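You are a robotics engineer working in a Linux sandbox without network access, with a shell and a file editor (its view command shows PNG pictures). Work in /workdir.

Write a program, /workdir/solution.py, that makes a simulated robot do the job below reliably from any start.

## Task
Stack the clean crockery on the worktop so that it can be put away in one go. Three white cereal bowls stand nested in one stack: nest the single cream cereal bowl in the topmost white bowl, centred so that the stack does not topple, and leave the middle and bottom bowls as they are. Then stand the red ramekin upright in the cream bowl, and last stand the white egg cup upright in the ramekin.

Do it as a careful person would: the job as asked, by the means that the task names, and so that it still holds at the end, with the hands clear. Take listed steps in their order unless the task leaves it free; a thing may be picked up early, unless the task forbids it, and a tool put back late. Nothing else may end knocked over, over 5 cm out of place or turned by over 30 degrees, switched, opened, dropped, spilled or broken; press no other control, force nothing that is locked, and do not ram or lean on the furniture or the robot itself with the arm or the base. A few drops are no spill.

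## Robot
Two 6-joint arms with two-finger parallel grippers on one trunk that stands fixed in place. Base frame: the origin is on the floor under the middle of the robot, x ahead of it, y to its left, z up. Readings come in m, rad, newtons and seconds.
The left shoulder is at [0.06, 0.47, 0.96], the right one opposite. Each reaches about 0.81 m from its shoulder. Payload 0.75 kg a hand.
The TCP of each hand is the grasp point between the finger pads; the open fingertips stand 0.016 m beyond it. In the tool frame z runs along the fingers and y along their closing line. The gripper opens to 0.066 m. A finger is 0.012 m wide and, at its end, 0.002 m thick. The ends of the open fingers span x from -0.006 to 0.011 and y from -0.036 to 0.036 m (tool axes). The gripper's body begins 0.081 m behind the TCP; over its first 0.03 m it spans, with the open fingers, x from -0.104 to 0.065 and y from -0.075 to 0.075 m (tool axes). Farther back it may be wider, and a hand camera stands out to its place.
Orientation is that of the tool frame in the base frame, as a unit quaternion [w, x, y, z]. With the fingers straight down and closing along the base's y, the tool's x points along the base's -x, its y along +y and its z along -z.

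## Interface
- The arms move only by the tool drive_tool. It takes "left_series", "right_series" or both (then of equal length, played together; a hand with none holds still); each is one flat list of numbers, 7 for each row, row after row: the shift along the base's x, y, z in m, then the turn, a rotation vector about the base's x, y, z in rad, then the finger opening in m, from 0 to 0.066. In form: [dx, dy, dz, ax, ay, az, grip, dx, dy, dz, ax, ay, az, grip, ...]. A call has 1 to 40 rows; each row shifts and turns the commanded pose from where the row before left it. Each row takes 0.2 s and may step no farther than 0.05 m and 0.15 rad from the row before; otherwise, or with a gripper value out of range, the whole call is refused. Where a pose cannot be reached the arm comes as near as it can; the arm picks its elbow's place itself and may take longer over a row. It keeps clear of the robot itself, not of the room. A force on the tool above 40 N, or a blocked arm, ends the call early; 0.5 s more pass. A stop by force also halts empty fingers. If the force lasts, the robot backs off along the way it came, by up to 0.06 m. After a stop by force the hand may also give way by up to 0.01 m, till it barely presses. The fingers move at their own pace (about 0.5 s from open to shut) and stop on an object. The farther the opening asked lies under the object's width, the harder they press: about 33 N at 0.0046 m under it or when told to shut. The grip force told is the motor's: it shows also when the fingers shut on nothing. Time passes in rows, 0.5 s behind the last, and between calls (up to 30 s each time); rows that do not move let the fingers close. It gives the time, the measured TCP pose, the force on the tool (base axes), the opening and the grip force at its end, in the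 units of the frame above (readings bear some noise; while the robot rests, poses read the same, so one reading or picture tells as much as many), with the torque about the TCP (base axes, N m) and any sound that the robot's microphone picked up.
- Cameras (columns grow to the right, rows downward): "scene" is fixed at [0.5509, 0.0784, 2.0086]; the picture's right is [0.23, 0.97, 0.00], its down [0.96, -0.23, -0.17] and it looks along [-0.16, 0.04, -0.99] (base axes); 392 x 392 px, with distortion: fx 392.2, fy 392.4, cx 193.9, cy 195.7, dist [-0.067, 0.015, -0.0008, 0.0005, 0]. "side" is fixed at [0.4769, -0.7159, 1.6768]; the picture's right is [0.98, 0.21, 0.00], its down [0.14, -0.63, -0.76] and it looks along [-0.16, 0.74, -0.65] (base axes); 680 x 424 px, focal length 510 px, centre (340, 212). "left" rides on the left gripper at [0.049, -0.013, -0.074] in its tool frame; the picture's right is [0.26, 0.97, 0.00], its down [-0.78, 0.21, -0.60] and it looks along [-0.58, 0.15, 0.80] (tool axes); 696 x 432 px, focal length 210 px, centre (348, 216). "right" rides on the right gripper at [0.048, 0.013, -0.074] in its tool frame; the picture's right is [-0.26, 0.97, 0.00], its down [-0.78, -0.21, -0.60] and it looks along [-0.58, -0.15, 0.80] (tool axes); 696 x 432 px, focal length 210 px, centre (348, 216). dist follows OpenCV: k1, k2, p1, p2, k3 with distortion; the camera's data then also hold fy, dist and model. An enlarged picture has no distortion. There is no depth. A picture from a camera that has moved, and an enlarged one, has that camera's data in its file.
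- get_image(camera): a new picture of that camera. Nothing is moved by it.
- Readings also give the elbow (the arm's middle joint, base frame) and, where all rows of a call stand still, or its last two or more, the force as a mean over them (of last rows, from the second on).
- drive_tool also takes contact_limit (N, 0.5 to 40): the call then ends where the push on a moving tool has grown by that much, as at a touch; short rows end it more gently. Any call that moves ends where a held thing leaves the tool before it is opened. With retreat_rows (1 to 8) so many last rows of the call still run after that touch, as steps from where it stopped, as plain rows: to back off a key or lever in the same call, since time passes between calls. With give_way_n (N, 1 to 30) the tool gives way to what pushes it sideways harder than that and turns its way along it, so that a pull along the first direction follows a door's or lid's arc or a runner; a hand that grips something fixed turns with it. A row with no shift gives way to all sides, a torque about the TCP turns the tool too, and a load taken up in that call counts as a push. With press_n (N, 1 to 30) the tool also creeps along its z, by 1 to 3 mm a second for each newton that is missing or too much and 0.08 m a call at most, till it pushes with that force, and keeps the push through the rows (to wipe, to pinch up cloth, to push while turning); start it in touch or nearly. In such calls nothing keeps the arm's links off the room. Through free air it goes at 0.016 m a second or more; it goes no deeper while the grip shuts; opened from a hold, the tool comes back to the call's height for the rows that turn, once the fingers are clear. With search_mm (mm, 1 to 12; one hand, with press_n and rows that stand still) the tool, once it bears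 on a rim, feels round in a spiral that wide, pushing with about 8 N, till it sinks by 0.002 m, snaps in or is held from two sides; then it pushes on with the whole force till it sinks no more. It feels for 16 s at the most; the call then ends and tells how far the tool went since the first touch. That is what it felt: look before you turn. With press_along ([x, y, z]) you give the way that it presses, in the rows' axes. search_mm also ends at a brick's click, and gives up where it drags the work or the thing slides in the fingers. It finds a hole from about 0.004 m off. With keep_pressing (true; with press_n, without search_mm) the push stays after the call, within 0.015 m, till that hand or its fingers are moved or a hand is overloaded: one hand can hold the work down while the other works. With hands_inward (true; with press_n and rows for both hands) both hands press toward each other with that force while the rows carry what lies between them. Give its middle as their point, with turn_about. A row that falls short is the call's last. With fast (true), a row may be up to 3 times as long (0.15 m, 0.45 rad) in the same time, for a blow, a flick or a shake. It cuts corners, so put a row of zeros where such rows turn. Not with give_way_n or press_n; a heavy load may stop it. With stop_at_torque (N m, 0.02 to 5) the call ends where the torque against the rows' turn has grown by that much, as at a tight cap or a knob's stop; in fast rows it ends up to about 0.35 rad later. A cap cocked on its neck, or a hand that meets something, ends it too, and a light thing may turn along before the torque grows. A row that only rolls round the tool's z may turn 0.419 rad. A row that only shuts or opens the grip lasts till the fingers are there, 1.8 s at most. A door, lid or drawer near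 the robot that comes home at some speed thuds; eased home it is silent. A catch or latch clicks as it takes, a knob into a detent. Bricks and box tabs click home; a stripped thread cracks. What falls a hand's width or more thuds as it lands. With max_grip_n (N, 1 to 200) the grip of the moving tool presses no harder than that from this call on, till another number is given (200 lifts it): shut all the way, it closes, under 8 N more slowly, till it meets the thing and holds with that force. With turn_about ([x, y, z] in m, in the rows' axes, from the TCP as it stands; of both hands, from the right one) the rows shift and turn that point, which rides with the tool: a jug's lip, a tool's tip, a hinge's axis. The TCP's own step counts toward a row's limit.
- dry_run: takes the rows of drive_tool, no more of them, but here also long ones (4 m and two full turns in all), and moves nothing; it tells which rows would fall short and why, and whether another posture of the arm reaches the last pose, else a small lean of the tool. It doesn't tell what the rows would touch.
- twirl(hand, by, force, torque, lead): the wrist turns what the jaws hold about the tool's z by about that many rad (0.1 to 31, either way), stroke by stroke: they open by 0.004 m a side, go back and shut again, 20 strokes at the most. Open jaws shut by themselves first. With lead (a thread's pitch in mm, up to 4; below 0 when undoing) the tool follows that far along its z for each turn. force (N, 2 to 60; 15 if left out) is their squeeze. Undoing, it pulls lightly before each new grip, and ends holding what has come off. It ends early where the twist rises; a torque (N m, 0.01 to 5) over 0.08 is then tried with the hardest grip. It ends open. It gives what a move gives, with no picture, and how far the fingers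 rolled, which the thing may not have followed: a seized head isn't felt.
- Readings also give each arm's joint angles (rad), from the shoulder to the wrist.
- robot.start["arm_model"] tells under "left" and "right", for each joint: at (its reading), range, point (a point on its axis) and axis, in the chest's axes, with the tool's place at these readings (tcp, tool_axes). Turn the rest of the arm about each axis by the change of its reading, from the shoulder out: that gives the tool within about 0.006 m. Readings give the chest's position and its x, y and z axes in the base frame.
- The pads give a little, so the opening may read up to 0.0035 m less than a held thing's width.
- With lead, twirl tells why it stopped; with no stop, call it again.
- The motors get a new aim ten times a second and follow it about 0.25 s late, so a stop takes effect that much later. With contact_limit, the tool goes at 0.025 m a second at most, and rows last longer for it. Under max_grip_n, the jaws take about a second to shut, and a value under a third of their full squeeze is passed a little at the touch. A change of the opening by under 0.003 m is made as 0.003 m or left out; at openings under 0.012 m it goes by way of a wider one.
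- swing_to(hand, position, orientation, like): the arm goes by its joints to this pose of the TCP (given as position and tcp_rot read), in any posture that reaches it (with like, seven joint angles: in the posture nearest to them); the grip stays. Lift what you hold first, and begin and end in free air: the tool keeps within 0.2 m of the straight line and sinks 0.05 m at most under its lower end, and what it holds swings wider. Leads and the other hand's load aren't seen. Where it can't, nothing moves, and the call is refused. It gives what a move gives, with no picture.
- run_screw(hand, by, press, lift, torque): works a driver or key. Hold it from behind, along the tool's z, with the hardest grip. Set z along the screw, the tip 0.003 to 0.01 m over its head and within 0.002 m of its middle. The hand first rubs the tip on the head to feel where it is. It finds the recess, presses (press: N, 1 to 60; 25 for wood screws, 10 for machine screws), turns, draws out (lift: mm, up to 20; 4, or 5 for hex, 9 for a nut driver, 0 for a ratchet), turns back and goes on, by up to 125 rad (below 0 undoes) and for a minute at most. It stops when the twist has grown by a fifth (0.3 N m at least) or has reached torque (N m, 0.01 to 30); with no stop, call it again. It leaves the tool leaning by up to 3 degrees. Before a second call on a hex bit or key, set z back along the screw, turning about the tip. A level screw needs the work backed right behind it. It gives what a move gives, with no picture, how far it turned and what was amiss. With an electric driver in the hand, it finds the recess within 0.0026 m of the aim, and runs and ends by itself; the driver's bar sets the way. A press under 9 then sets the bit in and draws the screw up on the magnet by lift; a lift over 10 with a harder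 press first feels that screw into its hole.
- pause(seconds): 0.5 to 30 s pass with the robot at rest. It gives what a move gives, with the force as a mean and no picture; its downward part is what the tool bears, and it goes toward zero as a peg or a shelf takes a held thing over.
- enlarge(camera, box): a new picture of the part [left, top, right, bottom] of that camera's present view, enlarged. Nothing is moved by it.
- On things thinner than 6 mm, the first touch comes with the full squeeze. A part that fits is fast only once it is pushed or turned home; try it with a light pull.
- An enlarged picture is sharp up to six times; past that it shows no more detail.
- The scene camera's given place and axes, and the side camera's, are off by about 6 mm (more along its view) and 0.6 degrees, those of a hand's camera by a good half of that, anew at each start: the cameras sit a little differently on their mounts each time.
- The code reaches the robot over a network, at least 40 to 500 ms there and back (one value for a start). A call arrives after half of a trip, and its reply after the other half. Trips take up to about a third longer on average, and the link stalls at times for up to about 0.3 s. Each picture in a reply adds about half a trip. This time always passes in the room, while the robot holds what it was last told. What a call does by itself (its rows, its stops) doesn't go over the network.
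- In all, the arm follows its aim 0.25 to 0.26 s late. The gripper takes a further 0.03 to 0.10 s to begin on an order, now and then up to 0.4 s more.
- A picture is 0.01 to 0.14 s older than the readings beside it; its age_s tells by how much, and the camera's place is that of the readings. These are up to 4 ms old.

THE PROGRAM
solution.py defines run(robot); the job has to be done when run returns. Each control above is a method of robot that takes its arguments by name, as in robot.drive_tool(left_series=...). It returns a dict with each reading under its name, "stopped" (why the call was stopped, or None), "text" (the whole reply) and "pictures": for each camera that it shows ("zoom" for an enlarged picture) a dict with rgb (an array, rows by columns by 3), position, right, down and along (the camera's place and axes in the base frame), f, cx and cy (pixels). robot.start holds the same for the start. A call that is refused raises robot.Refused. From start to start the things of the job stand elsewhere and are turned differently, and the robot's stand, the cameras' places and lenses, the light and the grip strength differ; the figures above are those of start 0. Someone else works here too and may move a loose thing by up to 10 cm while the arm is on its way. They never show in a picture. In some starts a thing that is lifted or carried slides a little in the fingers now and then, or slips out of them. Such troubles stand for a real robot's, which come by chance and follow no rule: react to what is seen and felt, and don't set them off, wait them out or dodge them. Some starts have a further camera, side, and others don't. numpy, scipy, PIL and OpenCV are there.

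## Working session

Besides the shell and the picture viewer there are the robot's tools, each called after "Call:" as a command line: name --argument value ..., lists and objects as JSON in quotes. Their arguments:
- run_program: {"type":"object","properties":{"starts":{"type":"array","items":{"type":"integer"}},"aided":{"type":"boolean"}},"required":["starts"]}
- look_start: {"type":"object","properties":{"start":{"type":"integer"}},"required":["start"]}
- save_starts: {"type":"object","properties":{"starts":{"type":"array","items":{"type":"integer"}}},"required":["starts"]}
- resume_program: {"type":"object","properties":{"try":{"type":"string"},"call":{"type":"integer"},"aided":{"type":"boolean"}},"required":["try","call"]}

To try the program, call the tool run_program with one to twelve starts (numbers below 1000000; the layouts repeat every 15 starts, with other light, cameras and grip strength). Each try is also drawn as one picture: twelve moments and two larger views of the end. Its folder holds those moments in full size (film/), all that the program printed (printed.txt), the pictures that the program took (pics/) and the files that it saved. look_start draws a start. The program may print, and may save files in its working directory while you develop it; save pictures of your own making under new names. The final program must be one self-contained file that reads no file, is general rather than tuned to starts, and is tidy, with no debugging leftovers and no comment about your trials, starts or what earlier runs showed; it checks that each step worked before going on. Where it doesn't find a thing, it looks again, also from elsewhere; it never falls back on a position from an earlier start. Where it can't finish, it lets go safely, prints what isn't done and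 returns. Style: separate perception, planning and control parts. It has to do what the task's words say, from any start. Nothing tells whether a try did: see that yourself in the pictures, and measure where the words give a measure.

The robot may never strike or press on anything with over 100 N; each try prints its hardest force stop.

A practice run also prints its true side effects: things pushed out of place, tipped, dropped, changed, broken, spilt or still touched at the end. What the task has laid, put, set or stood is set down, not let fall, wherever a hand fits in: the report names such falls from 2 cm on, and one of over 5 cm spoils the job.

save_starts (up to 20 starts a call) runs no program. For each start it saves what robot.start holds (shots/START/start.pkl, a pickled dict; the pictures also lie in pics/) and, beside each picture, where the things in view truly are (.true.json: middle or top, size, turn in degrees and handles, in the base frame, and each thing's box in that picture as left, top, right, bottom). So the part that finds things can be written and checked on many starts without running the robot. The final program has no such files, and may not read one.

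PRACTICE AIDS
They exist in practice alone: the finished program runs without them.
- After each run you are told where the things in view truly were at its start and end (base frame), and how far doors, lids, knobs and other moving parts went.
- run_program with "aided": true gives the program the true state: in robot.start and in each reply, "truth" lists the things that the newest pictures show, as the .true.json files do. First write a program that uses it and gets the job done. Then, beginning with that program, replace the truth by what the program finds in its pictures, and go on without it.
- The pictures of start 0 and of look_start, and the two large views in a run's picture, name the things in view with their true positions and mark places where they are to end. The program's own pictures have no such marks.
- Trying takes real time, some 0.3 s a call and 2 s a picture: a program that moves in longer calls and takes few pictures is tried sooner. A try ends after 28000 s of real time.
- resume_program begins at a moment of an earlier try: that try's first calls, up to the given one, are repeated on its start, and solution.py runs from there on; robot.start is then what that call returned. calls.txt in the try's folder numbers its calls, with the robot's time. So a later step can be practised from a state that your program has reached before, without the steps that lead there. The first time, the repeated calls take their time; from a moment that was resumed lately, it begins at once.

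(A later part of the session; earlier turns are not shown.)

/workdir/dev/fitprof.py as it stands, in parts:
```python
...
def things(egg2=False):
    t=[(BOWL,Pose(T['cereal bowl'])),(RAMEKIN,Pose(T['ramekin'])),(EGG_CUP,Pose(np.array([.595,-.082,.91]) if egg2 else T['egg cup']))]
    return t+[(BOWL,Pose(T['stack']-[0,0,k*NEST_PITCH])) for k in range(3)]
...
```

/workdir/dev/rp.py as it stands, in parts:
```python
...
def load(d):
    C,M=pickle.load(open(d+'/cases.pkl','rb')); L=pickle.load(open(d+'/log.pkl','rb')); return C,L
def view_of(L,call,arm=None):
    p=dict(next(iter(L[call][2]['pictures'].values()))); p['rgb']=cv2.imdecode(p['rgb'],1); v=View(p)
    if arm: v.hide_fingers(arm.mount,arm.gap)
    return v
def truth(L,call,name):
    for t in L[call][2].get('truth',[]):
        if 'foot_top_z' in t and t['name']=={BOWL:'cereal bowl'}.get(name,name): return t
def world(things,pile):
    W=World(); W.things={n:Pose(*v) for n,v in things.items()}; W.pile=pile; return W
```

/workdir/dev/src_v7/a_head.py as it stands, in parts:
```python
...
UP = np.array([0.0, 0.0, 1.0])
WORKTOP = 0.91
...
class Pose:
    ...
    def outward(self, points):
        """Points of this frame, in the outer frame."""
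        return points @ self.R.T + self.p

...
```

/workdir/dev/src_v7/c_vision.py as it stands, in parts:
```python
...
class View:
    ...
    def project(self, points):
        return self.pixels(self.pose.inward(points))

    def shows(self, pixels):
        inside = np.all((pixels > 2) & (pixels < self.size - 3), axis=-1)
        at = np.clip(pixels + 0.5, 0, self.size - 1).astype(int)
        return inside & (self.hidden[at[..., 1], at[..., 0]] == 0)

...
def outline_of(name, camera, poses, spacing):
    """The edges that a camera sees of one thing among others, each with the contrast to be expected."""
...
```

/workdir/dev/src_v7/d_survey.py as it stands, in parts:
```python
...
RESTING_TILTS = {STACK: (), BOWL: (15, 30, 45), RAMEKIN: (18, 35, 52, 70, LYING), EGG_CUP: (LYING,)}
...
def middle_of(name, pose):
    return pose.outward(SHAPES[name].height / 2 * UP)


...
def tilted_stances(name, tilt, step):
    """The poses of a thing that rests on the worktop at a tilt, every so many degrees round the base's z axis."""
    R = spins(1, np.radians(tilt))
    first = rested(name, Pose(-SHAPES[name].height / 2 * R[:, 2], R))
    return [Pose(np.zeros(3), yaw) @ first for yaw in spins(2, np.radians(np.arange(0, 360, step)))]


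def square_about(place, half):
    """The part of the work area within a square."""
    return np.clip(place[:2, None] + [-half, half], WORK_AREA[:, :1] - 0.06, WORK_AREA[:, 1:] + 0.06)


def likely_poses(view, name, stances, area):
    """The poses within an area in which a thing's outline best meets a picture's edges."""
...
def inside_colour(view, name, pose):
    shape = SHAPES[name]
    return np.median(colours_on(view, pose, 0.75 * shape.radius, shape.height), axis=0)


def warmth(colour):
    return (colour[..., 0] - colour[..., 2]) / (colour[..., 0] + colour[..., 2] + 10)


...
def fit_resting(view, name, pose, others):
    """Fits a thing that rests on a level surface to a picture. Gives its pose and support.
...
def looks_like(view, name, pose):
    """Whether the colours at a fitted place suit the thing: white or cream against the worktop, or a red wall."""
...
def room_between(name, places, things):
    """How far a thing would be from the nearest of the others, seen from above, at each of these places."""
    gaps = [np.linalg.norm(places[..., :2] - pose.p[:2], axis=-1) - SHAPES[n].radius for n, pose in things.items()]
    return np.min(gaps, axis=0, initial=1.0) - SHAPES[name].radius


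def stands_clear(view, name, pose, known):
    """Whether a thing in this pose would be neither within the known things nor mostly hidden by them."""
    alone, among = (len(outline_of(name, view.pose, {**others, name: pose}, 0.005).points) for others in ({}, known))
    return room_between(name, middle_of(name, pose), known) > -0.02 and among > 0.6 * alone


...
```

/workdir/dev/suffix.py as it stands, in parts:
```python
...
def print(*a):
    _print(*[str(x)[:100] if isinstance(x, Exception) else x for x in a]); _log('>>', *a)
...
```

```bash
cd /workdir; ls runs/024_start126/pics | grep png | tr '\n' ' '; cat dev/mont.py; cat dev/rp.py
```

```text
000_left.png 000_right.png 000_scene.png 000_side.png 004_scene.png 008_right.png 011_right.png 015_right.png 017_right.png 020_right.png 022_right.png 029_scene.png 033_scene.png 034_side.png 039_right.png 042_right.png 048_left.png 051_scene.png 055_scene.png 056_side.png 060_right.png 062_right.png 067_left.png 071_right.png 075_left.png 081_scene.png 084_scene.png 085_side.png 089_right.png 092_right.png 096_left.png 101_right.png 106_left.png 111_right.png 114_right.png 116_right.png 118_right.png 121_right.png 124_right.png 126_right.png 128_right.png 132_right.png 134_right.png 136_right.png 138_right.png 140_right.png 142_right.png 144_right.png 148_right.png 150_right.png 152_scene.png 154_right.png 158_right.png 161_right.png 164_right.png 166_right.png 168_right.png 170_right.png 172_right.png 174_right.png 177_right.png 179_right.png 182_right.png 184_right.png 187_scene.png 189_right.png 192_right.png 195_right.png 197_right.png 199_right.png 201_right.png 204_right.png 206_right.png 208_right.png 210_right.png 212_right.png 215_right.png 217_right.png import sys,cv2,numpy as np
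def mont(ims,n,out,scale=1.0):
    H=max(i.shape[0] for i in ims);W=max(i.shape[1] for i in ims)
    ims=[cv2.copyMakeBorder(i,0,H-i.shape[0],0,W-i.shape[1],0) for i in ims]
    while len(ims)%n: ims.append(ims[0]*0)
    m=np.vstack([np.hstack(ims[k:k+n]) for k in range(0,len(ims),n)])
    if scale!=1: m=cv2.resize(m,None,fx=scale,fy=scale,interpolation=cv2.INTER_AREA)
    cv2.imwrite(out,m)
if __name__=='__main__':
    ims=[]
    for f in sys.argv[3:]:
        i=cv2.imread(f); cv2.putText(i,f.split('/')[-1][:-4],(5,20),0,0.6,(0,255,255),2); ims.append(i)
    mont(ims,int(sys.argv[1]),'/workdir/pics/v.png',float(sys.argv[2]))
from lib import *
class FA(Arm):
    def __init__(s,st):
        s.kinematics=Kinematics(st['side'])
        for k,v in st.items(): setattr(s,k,Pose(*v) if isinstance(v,tuple) else v)
def load(d):
    C,M=pickle.load(open(d+'/cases.pkl','rb')); L=pickle.load(open(d+'/log.pkl','rb')); return C,L
def view_of(L,call,arm=None):
    p=dict(next(iter(L[call][2]['pictures'].values()))); p['rgb']=cv2.imdecode(p['rgb'],1); v=View(p)
    if arm: v.hide_fingers(arm.mount,arm.gap)
    return v
def truth(L,call,name):
    for t in L[call][2].get('truth',[]):
        if 'foot_top_z' in t and t['name']=={BOWL:'cereal bowl'}.get(name,name): return t
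def world(things,pile):
    W=World(); W.things={n:Pose(*v) for n,v in things.items()}; W.pile=pile; return W
```

View /workdir/runs/024_start126/film/06_169s.png

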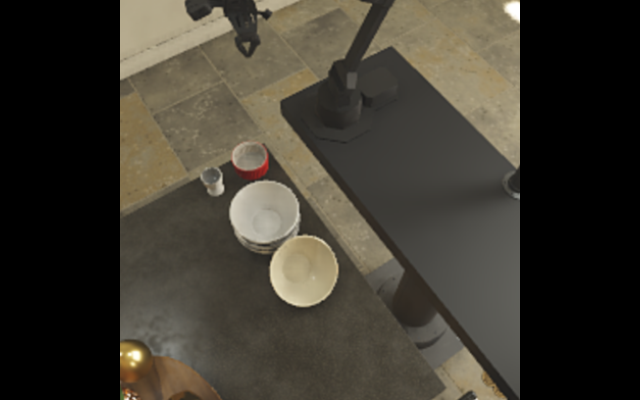

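```bash
cd /workdir; P=runs/024_start126/pics; python3 dev/mont.py 3 0.8 $P/048_left.png $P/075_left.png $P/029_scene.png $P/067_left.png $P/106_left.png $P/034_side.png $P/039_right.png $P/071_right.png $P/042_right.png
```

```text
(no output)
```

View /workdir/pics/v.png

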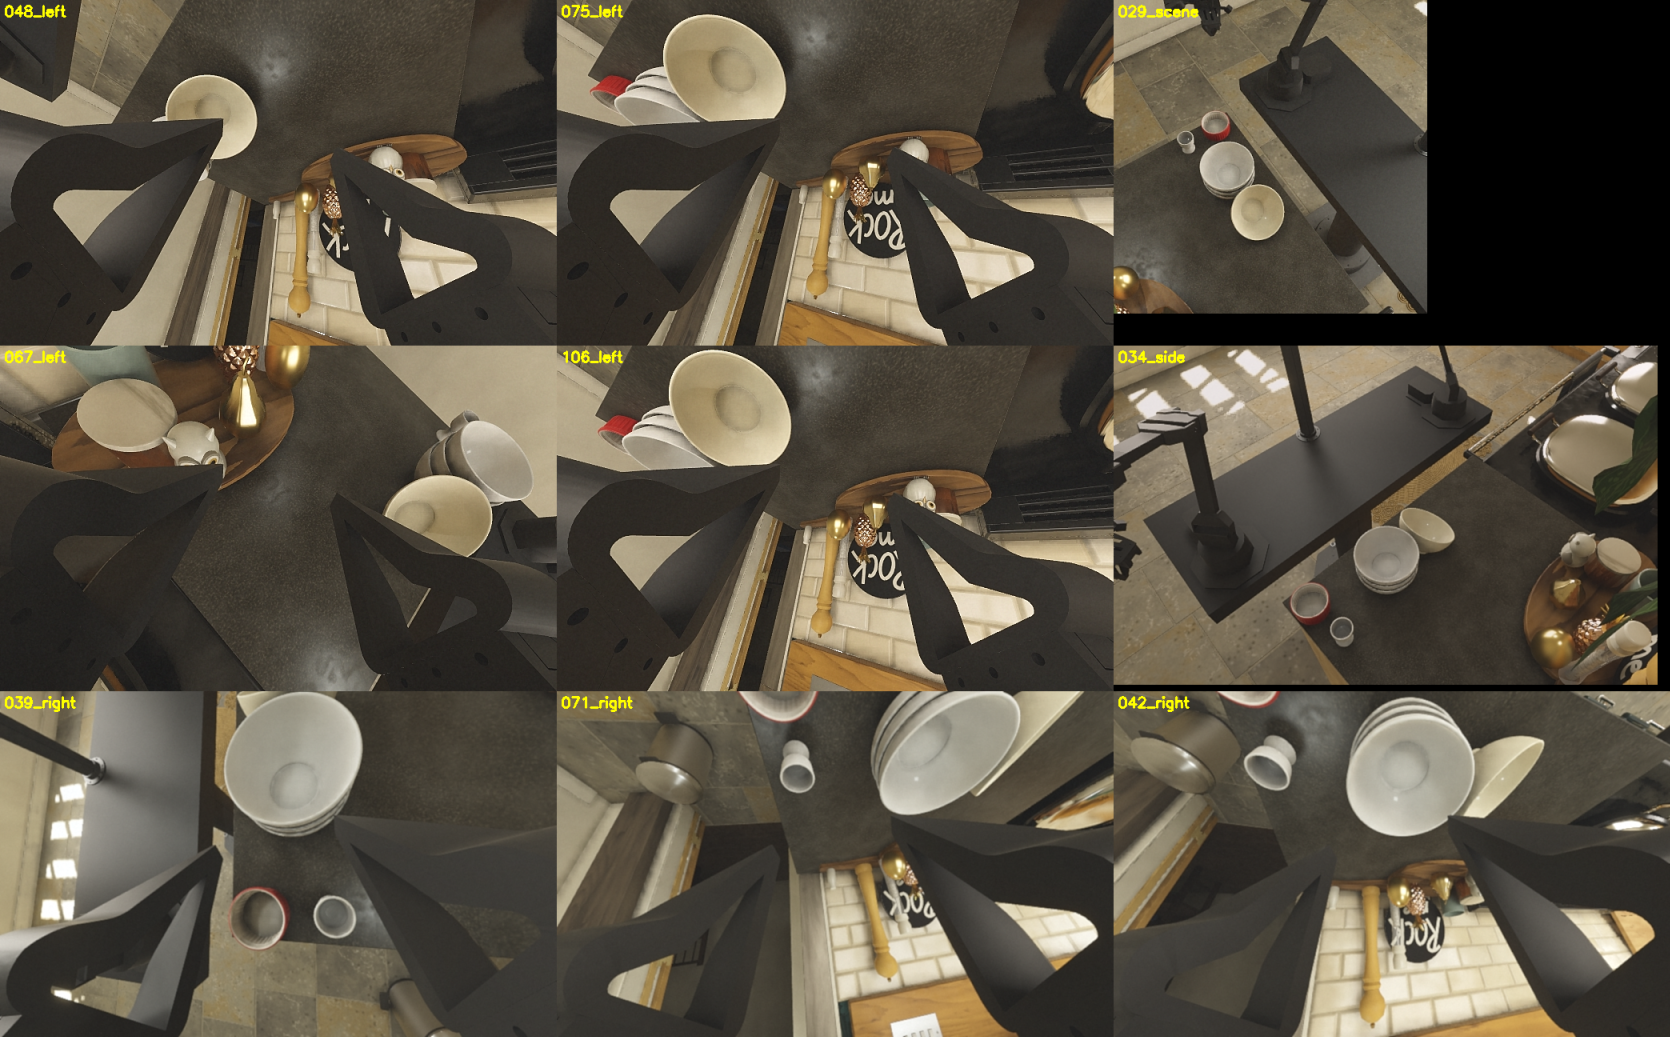

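```bash
cd /workdir; cat src/c_vision.py; cat dev/suffix.py; cat dev/lib.py
```

```text
# ---------------------------------------------------------------- perception: fitting outlines

LIGHT_ON_DARK, RED, ANY_CONTRAST, FAINT = range(4)


class View:
    """A picture and its camera. The camera's frame has x right, y down and z along the view."""

    def __init__(self, picture):
        self.rgb = np.asarray(picture["rgb"], np.float32)
        self.smooth = cv2.GaussianBlur(self.rgb, (0, 0), 0.8)
        axes = np.column_stack([picture[k] for k in ("right", "down", "along")])
        self.pose = Pose(np.array(picture["position"], float), Rotation.from_matrix(axes).as_matrix())
        self.f = np.array([picture["f"], picture.get("fy", picture["f"])], float)
        self.centre = np.array([picture["cx"], picture["cy"]], float) - 0.5
        self.dist = np.array(picture.get("dist", np.zeros(5)), float)
        self.size = np.array(self.rgb.shape[1::-1])
        self.hidden = np.zeros(self.rgb.shape[:2], np.uint8)
        self.blurs = {}

    def blurred(self, blur):
        """The blurred picture, and its falls to the right and downward."""
        if blur not in self.blurs:
            image = cv2.GaussianBlur(self.rgb, (0, 0), blur)
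            falls = [cv2.Sobel(image, cv2.CV_32F, *order, scale=-blur / 8) for order in ((1, 0), (0, 1))]
            self.blurs[blur] = image, falls
        return self.blurs[blur]

    def pixels(self, points):
        """Where points of the camera's frame show."""
        xy = points[..., :2] / np.maximum(points[..., 2:], 0.004)
        if self.dist.any():
            k1, k2, p1, p2, k3 = self.dist[:5]
            x, y = np.clip(xy[..., 0], -1.2, 1.2), np.clip(xy[..., 1], -1.2, 1.2)
            r2 = x * x + y * y
            gain = 1 + r2 * (k1 + r2 * (k2 + r2 * k3))
            xy = np.stack([x * gain + 2 * p1 * x * y + p2 * (r2 + 2 * x * x),
                           y * gain + 2 * p2 * x * y + p1 * (r2 + 2 * y * y)], -1)
        return xy * self.f + self.centre

    def project(self, points):
        return self.pixels(self.pose.inward(points))

    def shows(self, pixels):
        inside = np.all((pixels > 2) & (pixels < self.size - 3), axis=-1)
        at = np.clip(pixels + 0.5, 0, self.size - 1).astype(int)
        return inside & (self.hidden[at[..., 1], at[..., 0]] == 0)

    def sample(self, pixels, image=None):
        grid = pixels.reshape(len(pixels), -1, 2).astype(np.float32)
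        image = self.smooth if image is None else image
        values = cv2.remap(image, grid, None, cv2.INTER_LINEAR, borderMode=cv2.BORDER_REPLICATE)
        return values.reshape(pixels.shape[:-1] + (-1,))

    def hide_fingers(self, mount, gap):
        for piece in (FINGER_BLADE, FINGER_ROOT, FINGER_BASE):
            for points in on_fingers(piece, gap):
                outline = np.clip(self.pixels(mount.inward(points)), -5000, 5000).astype(np.int32)
                cv2.fillConvexPoly(self.hidden, cv2.convexHull(outline), 1)
        self.hidden = cv2.dilate(self.hidden, np.ones((7, 7), np.uint8))


@dataclass
class Outline:
    """The visible edges of a thing, in its own frame."""
    points: np.ndarray
    normals: np.ndarray
    kinds: np.ndarray

    def where(self, keep):
        return Outline(self.points[keep], self.normals[keep], self.kinds[keep])


def outline_of(name, camera, poses, spacing):
    """The edges that a camera sees of one thing among others, each with the contrast to be expected."""
    shape, pose = SHAPES[name], poses[name]
    eye = pose.inward(camera.p)
    points, normals = shape.contour(eye, spacing)
    seam = np.zeros(len(points), bool)
    if shape.red:
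        outer = (np.sum(points[:, :2] * normals[:, :2], axis=1) > 0) & (points[:, 2] < shape.height - 0.0003)
        ring = np.concatenate([circle(r, z, int(2 * np.pi * r / spacing)) for r, z in shape.red if z > 0 or eye[2] < 0])
        inward = unit(np.cross(np.cross(UP, ring), eye - ring)) * -np.sign(eye[2] - ring[:, 2:])
        points, normals = np.r_[points[outer], ring], np.r_[normals[outer], inward]
        seam = np.arange(len(points)) >= outer.sum()
    world = pose.outward(points)
    steps = np.arange(0.002, 0.17, 0.002)[:, None]
    sight = unit(camera.p - world)[:, None]
    clear = np.ones(len(points), bool)
    backed = np.zeros(len(points), bool)
    for other, other_pose in poses.items():
        depth = SHAPES[other].distance(other_pose.inward(world[:, None] + sight * np.r_[steps, -steps]))
        clear &= depth[:, :len(steps)].min(1, initial=1) > -0.0002
        if other == name or not shape.red:
            backed |= depth[:, len(steps):].min(1, initial=1) < -0.0004
    kinds = np.where(backed & ~seam, ANY_CONTRAST, RED if shape.red else LIGHT_ON_DARK)
    return Outline(points, normals, kinds).where(clear)


def image_edges(view, points, normals):
    """Pixels and unit normals in the picture of edge points given in the camera's frame."""
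    pixels = view.pixels(points)
    tangents = unit(np.cross(normals, points))
    along = unit(view.pixels(points + 1e-4 * tangents) - pixels)
    across = np.c_[along[:, 1], -along[:, 0]]
    outward = view.pixels(points + 1e-4 * normals) - pixels
    return pixels, across * np.sign(np.sum(across * outward, axis=1))[:, None]


def edge_strength(falls, levels, kinds):
    """How much of an edge (0 to 1) a fall of colour per pixel is, for the kind of edge expected."""
    kinds = kinds.reshape((-1,) + (1,) * (falls.ndim - 2))
    either = np.abs(falls.mean(-1)) + np.abs(falls[..., 0] - falls[..., 2]) / 3
    fall = np.select([kinds == LIGHT_ON_DARK, kinds == RED, kinds == ANY_CONTRAST],
                     [falls[..., 0], 1.5 * (falls[..., 0] - falls[..., 1]), 2 * either], 4 * either)
    return np.maximum(fall, 0) / (np.maximum(fall, 0) + 3 + 0.06 * levels)


def find_edges(view, pixels, across, kinds, reach):
    """For each point, the offset along its normal to the likeliest edge, and that edge's strength."""
    step = 0.5
    offsets = np.arange(-reach - 2 * step, reach + 2.5 * step, step)
    lines = pixels[:, None] + offsets[:, None] * across[:, None]
    aside = across[:, None, ::-1] * [1.2, -1.2]
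    colours = (view.sample(lines) + view.sample(lines + aside) + view.sample(lines - aside)) / 3
    falls = (colours[:, :-2] - colours[:, 2:]) / (2 * step)
    offsets = offsets[1:-1]
    strength = edge_strength(falls, colours.mean((1, 2))[:, None], kinds) * view.shows(lines[:, 1:-1])
    before, middle, after = strength[:, :-2], strength[:, 1:-1], strength[:, 2:]
    peaks = middle * ((middle >= before) & (middle > after))
    best = np.argmax(peaks ** 2 * np.exp(-0.5 * (offsets[1:-1] / reach) ** 2), axis=1)
    rows = np.arange(len(best))
    a, b, c = before[rows, best], middle[rows, best], after[rows, best]
    fine = np.clip(0.5 * (a - c) / np.minimum(a - 2 * b + c, -1e-6), -0.5, 0.5)
    return offsets[best + 1] + step * fine, peaks[rows, best]


def shift_scores(view, points, normals, kinds, shifts, blur):
    """How well an outline (camera's frame) meets the picture's edges after each of many shifts."""
    image, slopes = view.blurred(blur)
    across = image_edges(view, points, normals)[1]
    scores = []
    for batch in np.array_split(shifts, 1 + len(shifts) // 2000):
        pixels = view.pixels(points[:, None] + batch)
        falls = sum(view.sample(pixels, slope) * across[:, k, None, None] for k, slope in enumerate(slopes))
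        strength = edge_strength(falls, view.sample(pixels, image).mean(-1), kinds)
        scores.append(np.where(view.shows(pixels), strength, 0.2).mean(0))
    return np.concatenate(scores)


def distinct_best(scores, places, apart, count):
    """Indices of the best few scores whose places lie so far apart."""
    scores, chosen = scores.copy(), []
    while len(chosen) < count and scores.max(initial=-np.inf) > -np.inf:
        chosen.append(np.argmax(scores))
        scores[np.linalg.norm(places - places[chosen[-1]], axis=1) < apart] = -np.inf
    return chosen


def doubt(shift, tilt, height=None):
    """Standard deviations of a pose: in m sideways and in height, and in degrees."""
    return np.array([shift, shift, shift if height is None else height] + [np.radians(tilt)] * 3)


CAMERA = "camera"


@dataclass
class Fit:
    """Poses of the camera and the things, and for each thing how well the picture bears it out."""
    poses: dict
    support: dict = field(default_factory=dict)
    seen: dict = field(default_factory=dict)

    @property
    def quality(self):
        """The share of all the edges in sight that the picture bears out. A few edges alone count for little."""
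        return sum(self.support[name] * seen for name, seen in self.seen.items()) / (sum(self.seen.values()) + 8)


def best_fit(*fits):
    return max(fits, key=lambda fit: fit.quality)


class Fitter:
    """Adjusts the poses of a camera and of things till the things' outlines lie on a picture's edges.

    beliefs holds the expected pose of the camera and of each thing, doubts their standard deviations:
    along and about the axes of a pivot, which lies level on a thing's top unless given.
    A held thing moves with the camera. Edges nearer than CLOSE_UP are allowed more pixels of error."""
    EDGE_NOISE = 2.0
    CLOSE_UP = 0.09

    def __init__(self, view, beliefs, doubts, pivots, held=None):
        self.view, self.beliefs, self.held = view, beliefs, held
        self.pivots = {name: pivots.get(name) or Pose(pose.outward(SHAPES[name].height * UP))
                       for name, pose in beliefs.items()}
        self.levers = {name: beliefs[name].inward(pivot.p) for name, pivot in self.pivots.items()}
        axes = {name: np.kron(np.eye(2), self.pivots[name].R) for name in doubts}
        self.stiffness = {name: axes[name] / doubts[name] ** 2 @ axes[name].T for name in doubts}

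    def in_camera(self, poses, name):
        camera = self.beliefs[CAMERA] if name == self.held else poses[CAMERA]
        return camera.inverse() @ poses[name]

    def outline(self, poses, name, pitch=4.0):
        """A thing's visible edges. Seen at a flat angle, the worktop may outshine a thing that lies on it."""
        local = {n: self.in_camera(poses, n) for n in poses if n != CAMERA}
        distance = np.linalg.norm(local[name].outward(SHAPES[name].height * UP))
        outline = outline_of(name, Pose(np.zeros(3)), local, max(pitch * distance / self.view.f[0], 0.0015))
        if poses[name].tilt > TOPPLED:
            flat = unit(poses[CAMERA].p - poses[name].outward(outline.points))[:, 2] < 0.4
            outline.kinds[flat & (outline.kinds == LIGHT_ON_DARK)] = FAINT
        return outline.where(local[name].outward(outline.points)[:, 2] > 0.015)

    def measure(self, poses, name, outline, reach):
        local = self.in_camera(poses, name)
        points = local.outward(outline.points)
        pixels, across = image_edges(self.view, points, outline.normals @ local.R.T)
        keep = self.view.shows(pixels)
        if keep.sum() < 8:
            return None
        pixels, across = pixels[keep], across[keep]
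        scale = np.maximum(self.CLOSE_UP / np.linalg.norm(points[keep], axis=1, keepdims=True), 1)
        offsets, strength = find_edges(self.view, pixels, across * scale, outline.kinds[keep], reach)
        return outline.where(keep), pixels + offsets[:, None] * across * scale, across / scale, offsets, strength

    def refine(self, poses, names, reaches):
        poses = dict(poses)
        blocks = [CAMERA] + list(names)
        stiffness = block_diag(*(self.stiffness[b] for b in blocks))
        for reach in reaches:
            found = {name: self.measure(poses, name, self.outline(poses, name), reach) for name in names}
            for _ in range(3):
                drift = np.concatenate([change_between(poses[b], self.beliefs[b], self.levers[b]) for b in blocks])
                matrix, pull = stiffness.copy(), -stiffness @ drift
                for name, edges in found.items():
                    if edges is not None:
                        slopes, errors, weights = self.linearise(poses, name, edges, blocks, reach)
                        matrix += (slopes.T * weights) @ slopes
                        pull += (slopes.T * weights) @ errors
                for block, change in zip(blocks, np.linalg.solve(matrix, pull).reshape(-1, 6)):
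                    poses[block] = nudged(poses[block], change, poses[block].outward(self.levers[block]))
        return poses

    def linearise(self, poses, name, edges, blocks, reach):
        outline, targets, across, _, strength = edges
        camera = self.beliefs[CAMERA] if name == self.held else poses[CAMERA]
        world = poses[name].outward(outline.points)
        pixels = self.view.pixels(camera.inward(world))
        errors = np.sum((targets - pixels) * across, axis=1)
        slope = np.column_stack([np.sum((self.view.pixels(camera.inward(world + step)) - pixels) * across, axis=1)
                                 for step in 1e-5 * np.eye(3)]) / 1e-5
        slopes = np.zeros((len(world), len(blocks), 6))
        for block, sign in ((name, 1), (CAMERA, 0 if name == self.held else -1)):
            arm = world - poses[block].outward(self.levers[block])
            slopes[:, blocks.index(block)] = sign * np.c_[slope, np.cross(arm, slope)]
        trust = np.clip(strength / 0.6, 0, 1) ** 2 * np.where(outline.kinds == ANY_CONTRAST, 0.25, 1.0)
        weights = trust / (1 + (errors / (0.25 * reach)) ** 2) ** 2 / self.EDGE_NOISE ** 2
        return slopes.reshape(len(world), -1), errors, weights

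    def judge(self, poses, names):
        fit = Fit(poses)
        for name in names:
            edges = self.measure(poses, name, self.outline(poses, name), 3.0)
            fit.support[name], fit.seen[name] = 0.0, 0.0
            if edges is not None:
                outline, _, _, offsets, strength = edges
                weights = np.where(outline.kinds == ANY_CONTRAST, 0.25, 1.0)
                good = np.clip((strength - 0.15) / 0.25, 0, 1) * np.clip(2.2 - np.abs(offsets), 0, 1)
                fit.support[name], fit.seen[name] = float(good @ weights / weights.sum()), float(weights.sum())
        return fit

    def fit(self, poses, names, reaches):
        return self.judge(self.refine(poses, names, reaches), names)

    def scores(self, poses, name, shifts):
        """A rough match of a thing's outline after each of many shifts (base axes)."""
        outline, local = self.outline(poses, name, pitch=6.0), self.in_camera(poses, name)
        points, normals = local.outward(outline.points), outline.normals @ local.R.T
        pixels = self.view.pixels(points)
        near = np.linalg.norm(np.clip(pixels, 0, self.view.size) - pixels, axis=1) < 40
        if near.sum() < 8:
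            return np.zeros(len(shifts))
        local_shifts = shifts @ self.beliefs[CAMERA].R
        return shift_scores(self.view, points[near], normals[near], outline.kinds[near], local_shifts, 2.5)

    def best_of(self, starts, name):
        best = Fit(self.beliefs)
        for poses in starts:
            if best.quality < 0.8:
                best = best_fit(best, self.fit(poses, [name], (9, 6, 4, 3)))
        return best

    def search(self, name, moving, span):
        """Finds a thing that may lie up to span (m) from where it is expected, by moving it or the camera."""
        ray = self.pivots[name].p - self.beliefs[CAMERA].p
        step = 3 * max(np.linalg.norm(ray), 0.08) / self.view.f[0]
        side = np.arange(-int(span / step), int(span / step) + 1) * step
        grid = np.stack(np.meshgrid(side, side, np.linspace(-1, 1, 7) * min(0.6 * span, 0.02)), -1).reshape(-1, 3)
        grid = grid[np.linalg.norm(grid, axis=1) <= span]
        shifts = grid @ turn_onto(UP, unit(ray)).T
        scores = self.scores(self.beliefs, name, shifts) - 0.05 * np.sum(shifts ** 2, axis=1) / span ** 2
        moves = shifts[distinct_best(scores, grid[:, :2], 2.3 * step, 3)] * (-1 if moving == CAMERA else 1)
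        return self.best_of([{**self.beliefs, moving: self.beliefs[moving].shifted(move)} for move in moves], name)

    def search_grip(self, swing, twist):
        """Finds the held thing after it has slid along its pivot's z, drooped about its x,
        and swung about its y and twisted about its z by up to so many degrees."""
        name, pivot = self.held, self.pivots[self.held]
        slides = np.arange(-0.021, 0.0211, 0.0012)
        angles = range(-12, 13, 4), range(-swing, swing + 1, 5), range(-twist, twist + 1, 3)
        turns = np.radians(list(itertools.product(*angles)))
        turned = [nudged(self.beliefs[name], np.r_[0, 0, 0, pivot.R @ vector], pivot.p) for vector in turns]
        shifts = np.outer(slides, pivot.axis)
        scores = np.concatenate([self.scores({**self.beliefs, name: pose}, name, shifts) for pose in turned])
        starts = [pose.shifted(shift) for pose in turned for shift in shifts]
        places = np.array([[*vector * 0.04, slide] for vector in turns for slide in slides])
        scores -= 0.02 * np.sum((places / [0.008, 0.02, 0.01, 0.015]) ** 2, axis=1)
        likely = [starts[k] for k in distinct_best(scores, places, 0.005, 4)] + [self.beliefs[name]]
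        return best_fit(*(self.fit({**self.beliefs, name: pose}, [name], (8, 6, 4, 3)) for pose in likely))


def finger_outline(mount, gap, nearest):
    """Points along the fingers' edges from the tips back to tool z = nearest, with normals, in the tool's frame."""
    points, tangents = [], []
    for edge in FINGER_EDGES:
        for corners in on_fingers(edge, gap):
            for a, b in zip(corners[:-1], corners[1:]):
                count = max(1, int(np.linalg.norm(b - a) / 0.0015))
                points.append(a + (np.arange(count)[:, None] + 0.5) / count * (b - a))
                tangents.append(np.tile(unit(b - a), (count, 1)))
    points, tangents = np.concatenate(points), np.concatenate(tangents)
    keep = points[:, 2] > nearest
    return points[keep], unit(np.cross(tangents, points - mount.p))[keep]


def refine_mount(shots, nominal, mount, reaches):
    """Adjusts a hand camera's pose on its tool till the fingers' edges match. Returns it with the share that do."""
    stiffness = 1 / doubt(0.005, 0.4) ** 2
    for reach in reaches:
        matrix = np.diag(stiffness)
        pull = -stiffness * change_between(mount, nominal, np.zeros(3))
        matches = []
        for view, gap in shots:
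            points, normals = finger_outline(mount, gap, -0.06)
            pixels, across = image_edges(view, mount.inward(points), normals @ mount.R)
            offsets, strength = find_edges(view, pixels, across, np.full(len(points), FAINT), reach)
            slopes = np.column_stack([
                np.sum((view.pixels(nudged(mount, step, mount.p).inward(points)) - pixels) * across, axis=1)
                for step in 1e-5 * np.eye(6)]) / 1e-5
            scale = 0.08 / np.linalg.norm(points - mount.p, axis=1)
            weights = (strength / (1 + (offsets / scale / (0.4 * reach)) ** 2) / scale / 1.5) ** 2
            matrix += (slopes.T * weights) @ slopes
            pull += (slopes.T * weights) @ offsets
            match = np.clip(strength / 0.5, 0, 1) * np.clip(2 - np.abs(offsets) / scale, 0, 1)
            matches.append(match[view.shows(pixels)])
        mount = nudged(mount, np.linalg.solve(matrix, pull), mount.p)
    return mount, float(np.concatenate(matches).mean())


def calibrate_mount(shots, nominal):
    """Where a hand's camera truly sits, from pictures of its empty fingers, given as (view, gap).
    The tips give the line of sight; the near parts of the fingers give the distance along it."""
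    view, gap = shots[-1]
    blur = 1.7

    def candidates(mount, nearest, shifts, count, costs=0.0):
        points, normals = finger_outline(mount, gap, nearest)
        points, normals = mount.inward(points), normals @ mount.R
        scores = shift_scores(view, points, normals, np.full(len(points), FAINT), shifts, blur) - costs
        best = distinct_best(scores, view.pixels(points.mean(0) + shifts), 3 * blur, count)
        return [mount.shifted(-mount.R @ shift) for shift in shifts[best]]

    side, depth = np.arange(-0.012, 0.0121, 0.001), np.arange(-0.016, 0.0161, 0.002)
    box = np.stack(np.meshgrid(side, side, depth), -1).reshape(-1, 3)
    fits = []
    for rough in candidates(nominal, -0.02, box, 4, 0.02 * np.sum((box / [0.008, 0.008, 0.012]) ** 2, axis=1)):
        rough = refine_mount(shots, nominal, rough, (9, 7, 5, 4))[0]
        line = np.arange(-0.008, 0.008, 0.0003)[:, None] * unit(rough.inward(0.016 * UP))
        fits += [refine_mount(shots, nominal, mount, (7, 6, 5, 4, 3, 3)) for mount in candidates(rough, -0.06, line, 1)]
    return max(fits, key=lambda fit: fit[1])




# ======== development logging
import pickle as _pickle, time as _time, traceback as _tb
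np.set_printoptions(precision=1, suppress=True, linewidth=220)
_D = dict(n=0, ims=[], truth=[], t=0.0, fits=[], log=[], cases=[], moves=[])
def _log(*a): _D['log'].append(' '.join(str(x) for x in a))
class _Rec:
    def __init__(s, robot): s.r = robot; s.log = [('start', {}, dict(robot.start))]; s.start = robot.start; s.Refused = robot.Refused
    def __getattr__(s, n):
        def f(**k):
            r = getattr(s.r, n)(**k); q = dict(r)
            if q.get('pictures'):
                q['pictures'] = {c: {**p, 'rgb': cv2.imencode('.png', np.asarray(p['rgb']))[1]} for c, p in q['pictures'].items()}
                _D['truth'] = r.get('truth', []); _D['n'] += 1
            _D['t'] = r.get('time', _D['t']); _D['call'] = len(s.log)
            s.log.append((n, k, q))
            if n == 'drive_tool':
                h = 'left' if 'left_series' in k else 'right'; rows = np.reshape(k[h + '_series'], (-1, 7))
                _log(f"   #{len(s.log)-1} t{_D['t']:.0f} {h[0]} rows {len(rows)} d", rows[:, :3].sum(0) * 1e3, np.degrees(rows[:, 3:6].sum(0)), 'g%.0f' % (rows[-1, 6] * 1e3), '->', np.array(r[h + '_position']) * 1e3,
                     'gap %.1f f %.0f' % (r[h + '_finger_gap'] * 1e3, r[h + '_finger_force']), 'F', np.round(r[h + '_ft_force']), r['stopped'] or '', [x + ':' + str(r[x]) for x in r if 'reach' in x or 'sound' in x or 'heard' in x] or '')
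            return r
        return f
def _truth(name):
    for t in _D['truth']:
        if 'foot_top_z' in t and t['name'] == {BOWL: 'cereal bowl'}.get(name, name): return t
def _tr(name):
    t = _truth(name)
    return '' if not t else f"TRUE {np.array(t['centre'])*1e3} tilt {t['tilt']}"
def _draw(F, fit, names, text):
    v = np.clip(F.view.rgb[:, :, ::-1], 0, 255).astype(np.uint8).copy()
    cs, _ = cv2.findContours(F.view.hidden, cv2.RETR_LIST, cv2.CHAIN_APPROX_NONE); cv2.drawContours(v, cs, -1, (255, 128, 0), 1)
    for n in names:
        o = F.outline(fit.poses, n, 6.0); u = F.view.pixels(F.in_camera(fit.poses, n).outward(o.points)); k = F.view.shows(u)
        for p, kk in zip(u[k], o.kinds[k]): cv2.circle(v, tuple((p * 16).astype(int)), 16, [(0, 255, 0), (255, 255, 0), (255, 0, 255), (0, 128, 255)][kk], -1, cv2.LINE_AA, 4)
    cv2.putText(v, text, (5, 425), 0, 0.6, (0, 255, 255), 2)
    return v
def _patch(cls, name):
    def deco(f):
        old = getattr(cls, name)
        setattr(cls, name, lambda *a, **k: f(old, *a, **k))
    return deco
@_patch(Fitter, 'judge')
def _(old, s, poses, names):
    fit = old(s, poses, names); _D['fits'].append((s, fit, list(names))); return fit
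def _save(tag, names):
    c = [x for x in _D['fits'] if list(x[2]) == list(names)]
    if c:
        b = max(c, key=lambda x: x[1].quality)
        s = ' '.join(f'{n[:5]} {b[1].support[n]:.2f}/{b[1].seen[n]:.0f}' for n in b[2])
        cv2.imwrite(f"f{_D['n']:03d}_{tag}.jpg", _draw(*b, f"{_D['n']} {tag} {s}"), [1, 88])
        return s + f" fits {len(_D['fits'])}"
def _case(kind, s, arm, a):
    st = {k: ((v.p, v.R) if isinstance(v, Pose) else v) for k, v in vars(arm).items() if k in ('side', 'read', 'gap', 'mount', 'offset', 'twist', 'checked_at', 'held', 'grip', 'way_out')}
    _D['cases'].append((kind, _D['n'], _D['call'], st, {n: (p.p, p.R) for n, p in s.things.items()}, list(s.pile), [list(x) if isinstance(x, list) else x for x in a]))
@_patch(Arm, 'follow')
def _(old, s, path, pace):
    K = s.kinematics; a = K.angles_at(path[0]); b = K.angles_at(path[-1]); s0 = s.last_sense
    old(s, path, pace)
    _D['moves'].append((s.side, s.held, a, b, K.angles_at(s.read), s0, s.last_sense, K.angles_at(s.command), path[-1].p - path[0].p, s.read.p - path[-1].p))
    _D['log'][-1] = _D['log'][-1].split(' d ')[0] + f" want {(path[-1].p - path[0].p) * 1e3} miss {(s.read.p - path[-1].p) * 1e3} " + _D['log'][-1].split('->')[1]
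@_patch(World, 'locate')
def _(old, s, arm, view, names, span):
    _case('locate', s, arm, (names, span))
    _D['fits'] = []; was = arm.offset; ok = old(s, arm, view, names, span)
    _log(f"P{_D['n']} locate", ok, _save('loc', names), 'offset', arm.offset * 1e3, 'change', (arm.offset - was) * 1e3, 'twist', np.degrees(turn_vector(arm.twist)), '' if ok else _tr(names[-1]))
    return ok
@_patch(World, 'measure')
def _(old, s, arm, view, name, span):
    _case('measure', s, arm, (name, span))
    _D['fits'] = []; ok = old(s, arm, view, name, span); p = s.things[name]
    _log(f"P{_D['n']} measure", ok, _save('meas', [name]), 'centre', p.outward(SHAPES[name].height / 2 * UP) * 1e3, 'tilt %.1f' % np.degrees(p.tilt), f"off seat {(p.p - s.seat().p) * 1e3}", _tr(name))
    return ok
@_patch(World, 'measure_grip')
def _(old, s, arm, view, play):
    _case('grip', s, arm, (play,))
    _D['fits'] = []; name = arm.held; was = arm.grip; ok = old(s, arm, view, play); p = s.things[name]
    c = change_between(arm.grip, was, was.inward(FINGER_TIP)); x = f"slid {c[:3] * 1e3} {np.degrees(c[3:])} depth {(SHAPES[name].height - arm.grip.inward(FINGER_TIP)[2]) * 1e3:.1f}"
    if np.linalg.norm(c[:3]) > 0.004 or np.linalg.norm(c[3:]) > 0.1: _print(f"t{_D['t']:.0f} {x}")
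    _log(f"P{_D['n']} grip", ok, _save('meas', [name]), 'centre', p.outward(SHAPES[name].height / 2 * UP) * 1e3, 'tilt %.1f' % np.degrees(p.tilt), x, _tr(name))
    return ok
@_patch(World, 'survey')
def _(old, s, view, names, close=None):
    _D['cases'].append(('survey', _D['n'], _D['call'], (view.pose.p, view.pose.R, view.hidden.copy()), {n: (p.p, p.R) for n, p in s.things.items()}, list(s.pile), [list(names), close]))
    r = old(s, view, names, close)
    _log(f"P{_D['n']} survey missing", r, {n[:5]: (s.things[n].outward(SHAPES[n].height / 2 * UP) * 1e3).round()[:2].tolist() + [round(np.degrees(s.things[n].tilt))] for n in names if n not in r}, [_tr(n) for n in names if n != STACK])

    return r
@_patch(World, 'track_pile')
def _(old, s, view):
    was = s.things[STACK].p; old(s, view)
    if np.any(was != s.things[STACK].p): print('pile moved', (s.things[STACK].p - was) * 1e3)
@_patch(Job, 'pick')
def _(old, s, plan, name, *a, **k):
    g = plan.grasp
    print(f"t{_D['t']:.0f} PICK {name} {plan.arm.side} cost {plan.cost:.1f} depth {(SHAPES[name].height - g.tool.outward(FINGER_TIP)[2]) * 1e3:.0f} skew {np.degrees(np.arcsin(-g.tool.R[:, 0] @ g.way)):.0f}" + (' RELAY' if on_worktop(plan.seat) else ''))
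    return old(s, plan, name, *a, **k)
_run, _print = run, print
def print(*a):
    _print(*[str(x)[:100] if isinstance(x, Exception) else x for x in a]); _log('>>', *a)
def run(robot):
    rec = _Rec(robot); t0 = _time.process_time()
    try:
        _run(rec)
    except Exception:
        print(_tb.format_exc())
    print(f"end t{_D['t']:.0f} calls {len(rec.log)} pictures {_D['n']} cpu {_time.process_time() - t0:.0f}")
    _pickle.dump((_D['cases'], _D['moves']), open('cases.pkl', 'wb')); _pickle.dump(rec.log, open('log.pkl', 'wb')); open('dev.txt', 'w').write('\n'.join(_D['log']) + '\n')
import sys,pickle,glob,time,json
sys.path.insert(0,'/workdir/dev')
from mont import mont
exec(''.join(open(f).read() for f in sorted(glob.glob('/workdir/src/*.py'))))
np.set_printoptions(precision=1,suppress=True,linewidth=200)
def read_pose(r,h):
    q=r[h+'_tcp_rot']; return Pose(np.array(r[h+'_position']), Rotation.from_quat([q[1],q[2],q[3],q[0]]).as_matrix())
def truth_poses(things):
    T={}
    for t in things:
        if t['name']=='cereal bowl' and 'top' in t: T[STACK]=Pose(np.array(t['top'][:2]+[0.91]))
        elif 'foot_top_z' in t:
            n={'cereal bowl':BOWL}.get(t['name'],t['name'])
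            if n in SHAPES and n not in T: T[n]=Pose(np.array(t['centre'][:2]+[t['foot_top_z'][0]]))
    return T
def draw(F,poses,names,s=1,text=''):
    v=np.clip(F.view.rgb[:,:,::-1],0,255).astype(np.uint8).copy()
    cs,_=cv2.findContours(F.view.hidden,cv2.RETR_LIST,cv2.CHAIN_APPROX_NONE); cv2.drawContours(v,cs,-1,(255,128,0),1)
    v=cv2.resize(v,None,fx=s,fy=s,interpolation=cv2.INTER_CUBIC)
    for n in names:
        o=F.outline(poses,n,6.0); u=F.view.pixels(F.in_camera(poses,n).outward(o.points)); k=F.view.shows(u)
        for p,kk in zip(u[k],o.kinds[k]): cv2.circle(v,tuple(((p+.5)*s*16-8).astype(int)),16,[(0,255,0),(255,255,0),(255,0,255),(0,128,255)][kk],-1,cv2.LINE_AA,4)
    cv2.putText(v,text,(5,20),0,0.6,(0,255,255),2)
    return v
```

```bash
cd /workdir; cat > dev/t50.py <<'E'
from rp import *
d=sys.argv[1]; want=[int(x) for x in sys.argv[2:]]
C,L=load(d)
for c in C:
    if c[0]!='survey' or c[1] not in want: continue
    v=view_of(L,c[2]); v.pose=Pose(c[3][0],c[3][1]); v.hidden=c[3][2]
    W=world(c[4],c[5]); names,focus=c[6]
    name=[n for n in names if n!=STACK][0]
    known={n:p for n,p in W.things.items() if n not in names}
    t=truth(L,c[2],name); print('P',c[1],names,focus,t and (np.array(t['centre'])*1e3,t['tilt']))
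    if focus is None: focus=np.array([.49,-.015,.91])
    t0=time.process_time()
    poses = likely_poses(v, name, [Pose(WORKTOP * UP)], square_about(focus, 0.3))
    stances = [stance for tilt in RESTING_TILTS[name] for stance in tilted_stances(name, tilt, 15)]
    poses += likely_poses(v, name, stances, square_about(focus, 0.18))
    print('  cpu',time.process_time()-t0)
    for p in poses:
        if not stands_clear(v,name,p,known): print('   notclear',middle_of(name,p)*1e3,round(np.degrees(p.tilt))); continue
        q,s=fit_resting(v,name,p,known)
        o=outline_of(name,v.pose,{name:q},0.005); sh=v.shows(v.project(q.outward(o.points))).mean()
        if s>0.4: print('   ',middle_of(name,q)*1e3,round(np.degrees(q.tilt)),'sup %.2f shown %.2f'%(s,sh),stands_clear(v,name,q,known),looks_like(v,name,q),'room %.0f'%(1e3*room_between(name,middle_of(name,q),known)),'warm %.2f'%warmth(inside_colour(v,name,q)))
E
cd dev; python3 t50.py ../runs/024_start126 8 10 13 19 20 21 27 28 29
```

```text
P 8 ['cream bowl', 'ramekin', 'egg cup'] None (array([435., -82., 957.]), 32)
  cpu 9.059889547
    [431.3 -72.2 943.9] 0 sup 0.76 shown 1.00 True True room -4 warm 0.16
   notclear [ 430.  -247.   943.9] 0
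    [429.4 -81.1 951.1] 17 sup 0.89 shown 1.00 True True room -13 warm 0.15
    [422.4 -82.5 954.2] 28 sup 0.88 shown 1.00 True True room -14 warm 0.15
    [433.7 -84.5 954.3] 28 sup 0.86 shown 1.00 True True room -17 warm 0.16
    [424.9 -71.5 950.7] 15 sup 0.81 shown 1.00 True True room -3 warm 0.15
   notclear [426.  -91.  957.5] 45
    [442.1 -71.  950.7] 16 sup 0.59 shown 1.00 True True room -3 warm 0.16
    [453.5 -56.7 956.8] 43 sup 0.57 shown 1.00 True True room 12 warm 0.17
    [434.3 -46.2 956.9] 44 sup 0.52 shown 1.00 True True room 22 warm 0.16
    [421.1 -57.8 954.6] 30 sup 0.54 shown 1.00 True True room 11 warm 0.17
    [408.6 -79.2 957.3] 45 sup 0.48 shown 1.00 True True room -8 warm 0.16
P 10 ['cream bowl'] None (array([435., -82., 957.]), 32)
  cpu 10.274330748
   notclear [ 442.  -215.   943.9] 0
    [431.  -62.8 943.9] 0 sup 0.41 shown 1.00 True True room 5 warm 0.17
    [433.1 -77.7 954.6] 30 sup 0.82 shown 1.00 True True room -10 warm 0.17
   notclear [ 414.  -191.   950.6] 15
   notclear [ 402.  -187.   957.5] 45
   notclear [ 430.  -187.   950.6] 15
   notclear [ 394.  -195.   957.5] 45
   notclear [ 406.  -187.   957.5] 45
   notclear [ 414.  -183.   954.6] 30
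   notclear [ 418.  -191.   954.6] 30
   notclear [ 446.  -183.   957.5] 45
P 13 ['cream bowl'] [ 0.5 -0.   0.9] (array([435., -82., 957.]), 32)
  cpu 7.120668408
    [756.  207.9 943.9] 0 sup 0.63 shown 0.74 True True room 381 warm 0.35
    [746.4  11.4 943.9] 0 sup 0.67 shown 0.52 True True room 234 warm 0.32
   notclear [441.8 -88.2 957.5] 45
   notclear [ 473.8 -128.2  957.5] 45
   notclear [ 481.8 -168.2  957.5] 45
P 19 ['cream bowl'] [0.7 0.  0.9] (array([435., -82., 957.]), 32)
  cpu 7.710049668
    [811.4 178.4 950.2] 14 sup 0.45 shown 0.82 True True room 394 warm 0.17
P 20 ['cream bowl'] [ 0.6 -0.3  0.9] (array([435., -82., 957.]), 32)
  cpu 8.186432746999998
   notclear [ 490.  -188.   943.9] 0
    [806.  -76.1 943.9] 0 sup 0.55 shown 0.49 True True room 244 warm 0.41
   notclear [ 470.  -448.   943.9] 0
   notclear [ 486.  -188.   954.6] 30
   notclear [ 466.  -200.   957.5] 45
   notclear [ 482.  -180.   950.6] 15
   notclear [ 454.  -240.   957.5] 45
   notclear [ 474.  -208.   954.6] 30
   notclear [ 438.  -428.   957.5] 45
   notclear [ 470.  -232.   957.5] 45
   notclear [ 498.  -448.   954.6] 30
   notclear [ 466.  -188.   957.5] 45
   notclear [ 478.  -124.   957.5] 45
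P 21 ['cream bowl'] [0.6 0.  0.9] (array([435., -82., 957.]), 32)
  cpu 7.185475407999995
    [431.4 -71.4 943.9] 0 sup 0.63 shown 0.92 True True room -3 warm 0.16
    [759.3 208.2 943.9] 0 sup 0.77 shown 0.63 True True room 383 warm 0.35
    [836.1 -38.3 943.9] 0 sup 0.50 shown 1.00 True True room 286 warm 0.35
    [846.   36.3 943.9] 0 sup 0.49 shown 0.63 True True room 330 warm 0.35
    [422.4 -61.5 951. ] 16 sup 0.47 shown 1.00 True True room 7 warm 0.17
   notclear [434.  -92.  957.5] 45
    [427.9 -84.9 954.4] 30 sup 0.73 shown 0.81 True True room -17 warm 0.15
    [436.7 -43.  959.6] 49 sup 0.49 shown 0.88 True True room 25 warm 0.16
    [414.  -65.1 953.9] 27 sup 0.53 shown 1.00 True True room 5 warm 0.16
    [432.1 -78.4 950.7] 15 sup 0.64 shown 0.84 True True room -10 warm 0.15
    [414.9 -77.1 954.4] 29 sup 0.48 shown 1.00 True True room -7 warm 0.16
P 27 ['cream bowl'] [0.8 0.2 0.9] (array([435., -82., 957.]), 32)
  cpu 7.9299893669999975
    [740.9 146.4 956.7] 43 sup 0.49 shown 1.00 True True room 323 warm 0.14
    [800.6  26.8 958.6] 47 sup 0.48 shown 0.64 True True room 287 warm 0.35
P 28 ['cream bowl'] [ 0.6 -0.3  0.9] (array([435., -82., 957.]), 32)
  cpu 7.007315278000007
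   notclear [ 490.  -188.   943.9] 0
    [805.7 -75.7 943.9] 0 sup 0.59 shown 0.49 True True room 244 warm 0.41
   notclear [ 458.  -116.   943.9] 0
   notclear [ 494.  -180.   950.6] 15
   notclear [ 474.  -192.   954.6] 30
   notclear [ 474.  -200.   957.5] 45
   notclear [ 474.  -204.   954.6] 30
   notclear [ 482.  -196.   957.5] 45
   notclear [ 474.  -228.   957.5] 45
   notclear [ 430.  -372.   957.5] 45
   notclear [ 466.  -236.   957.5] 45
   notclear [ 442.  -428.   957.5] 45
   notclear [ 514.  -140.   954.6] 30
P 29 ['cream bowl'] [0.6 0.  0.9] (array([435., -82., 957.]), 32)
  cpu 7.893321257000011
    [431.2 -71.4 943.9] 0 sup 0.59 shown 1.00 True True room -3 warm 0.16
    [759.1 207.2 943.9] 0 sup 0.72 shown 0.73 True True room 382 warm 0.35
    [837.7 -38.6 943.9] 0 sup 0.54 shown 1.00 True True room 288 warm 0.34
    [847.7  40.7 943.9] 0 sup 0.55 shown 0.53 True True room 334 warm 0.32
    [422.5 -62.3 950.9] 16 sup 0.45 shown 1.00 True True room 6 warm 0.16
   notclear [434.  -92.  957.5] 45
    [429.9 -42.7 959.3] 49 sup 0.40 shown 1.00 True True room 25 warm 0.17
    [429.8 -83.7 954.7] 31 sup 0.86 shown 0.88 True True room -16 warm 0.15
    [415.9 -45.7 960. ] 50 sup 0.44 shown 1.00 True True room 24 warm 0.17
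    [423.7 -75.7 950.7] 16 sup 0.51 shown 1.00 True True room -7 warm 0.15
    [412.2 -67.8 954.4] 29 sup 0.47 shown 1.00 True True room 2 warm 0.16
    [407.1 -56.9 957.4] 45 sup 0.43 shown 0.95 True True room 14 warm 0.17
```

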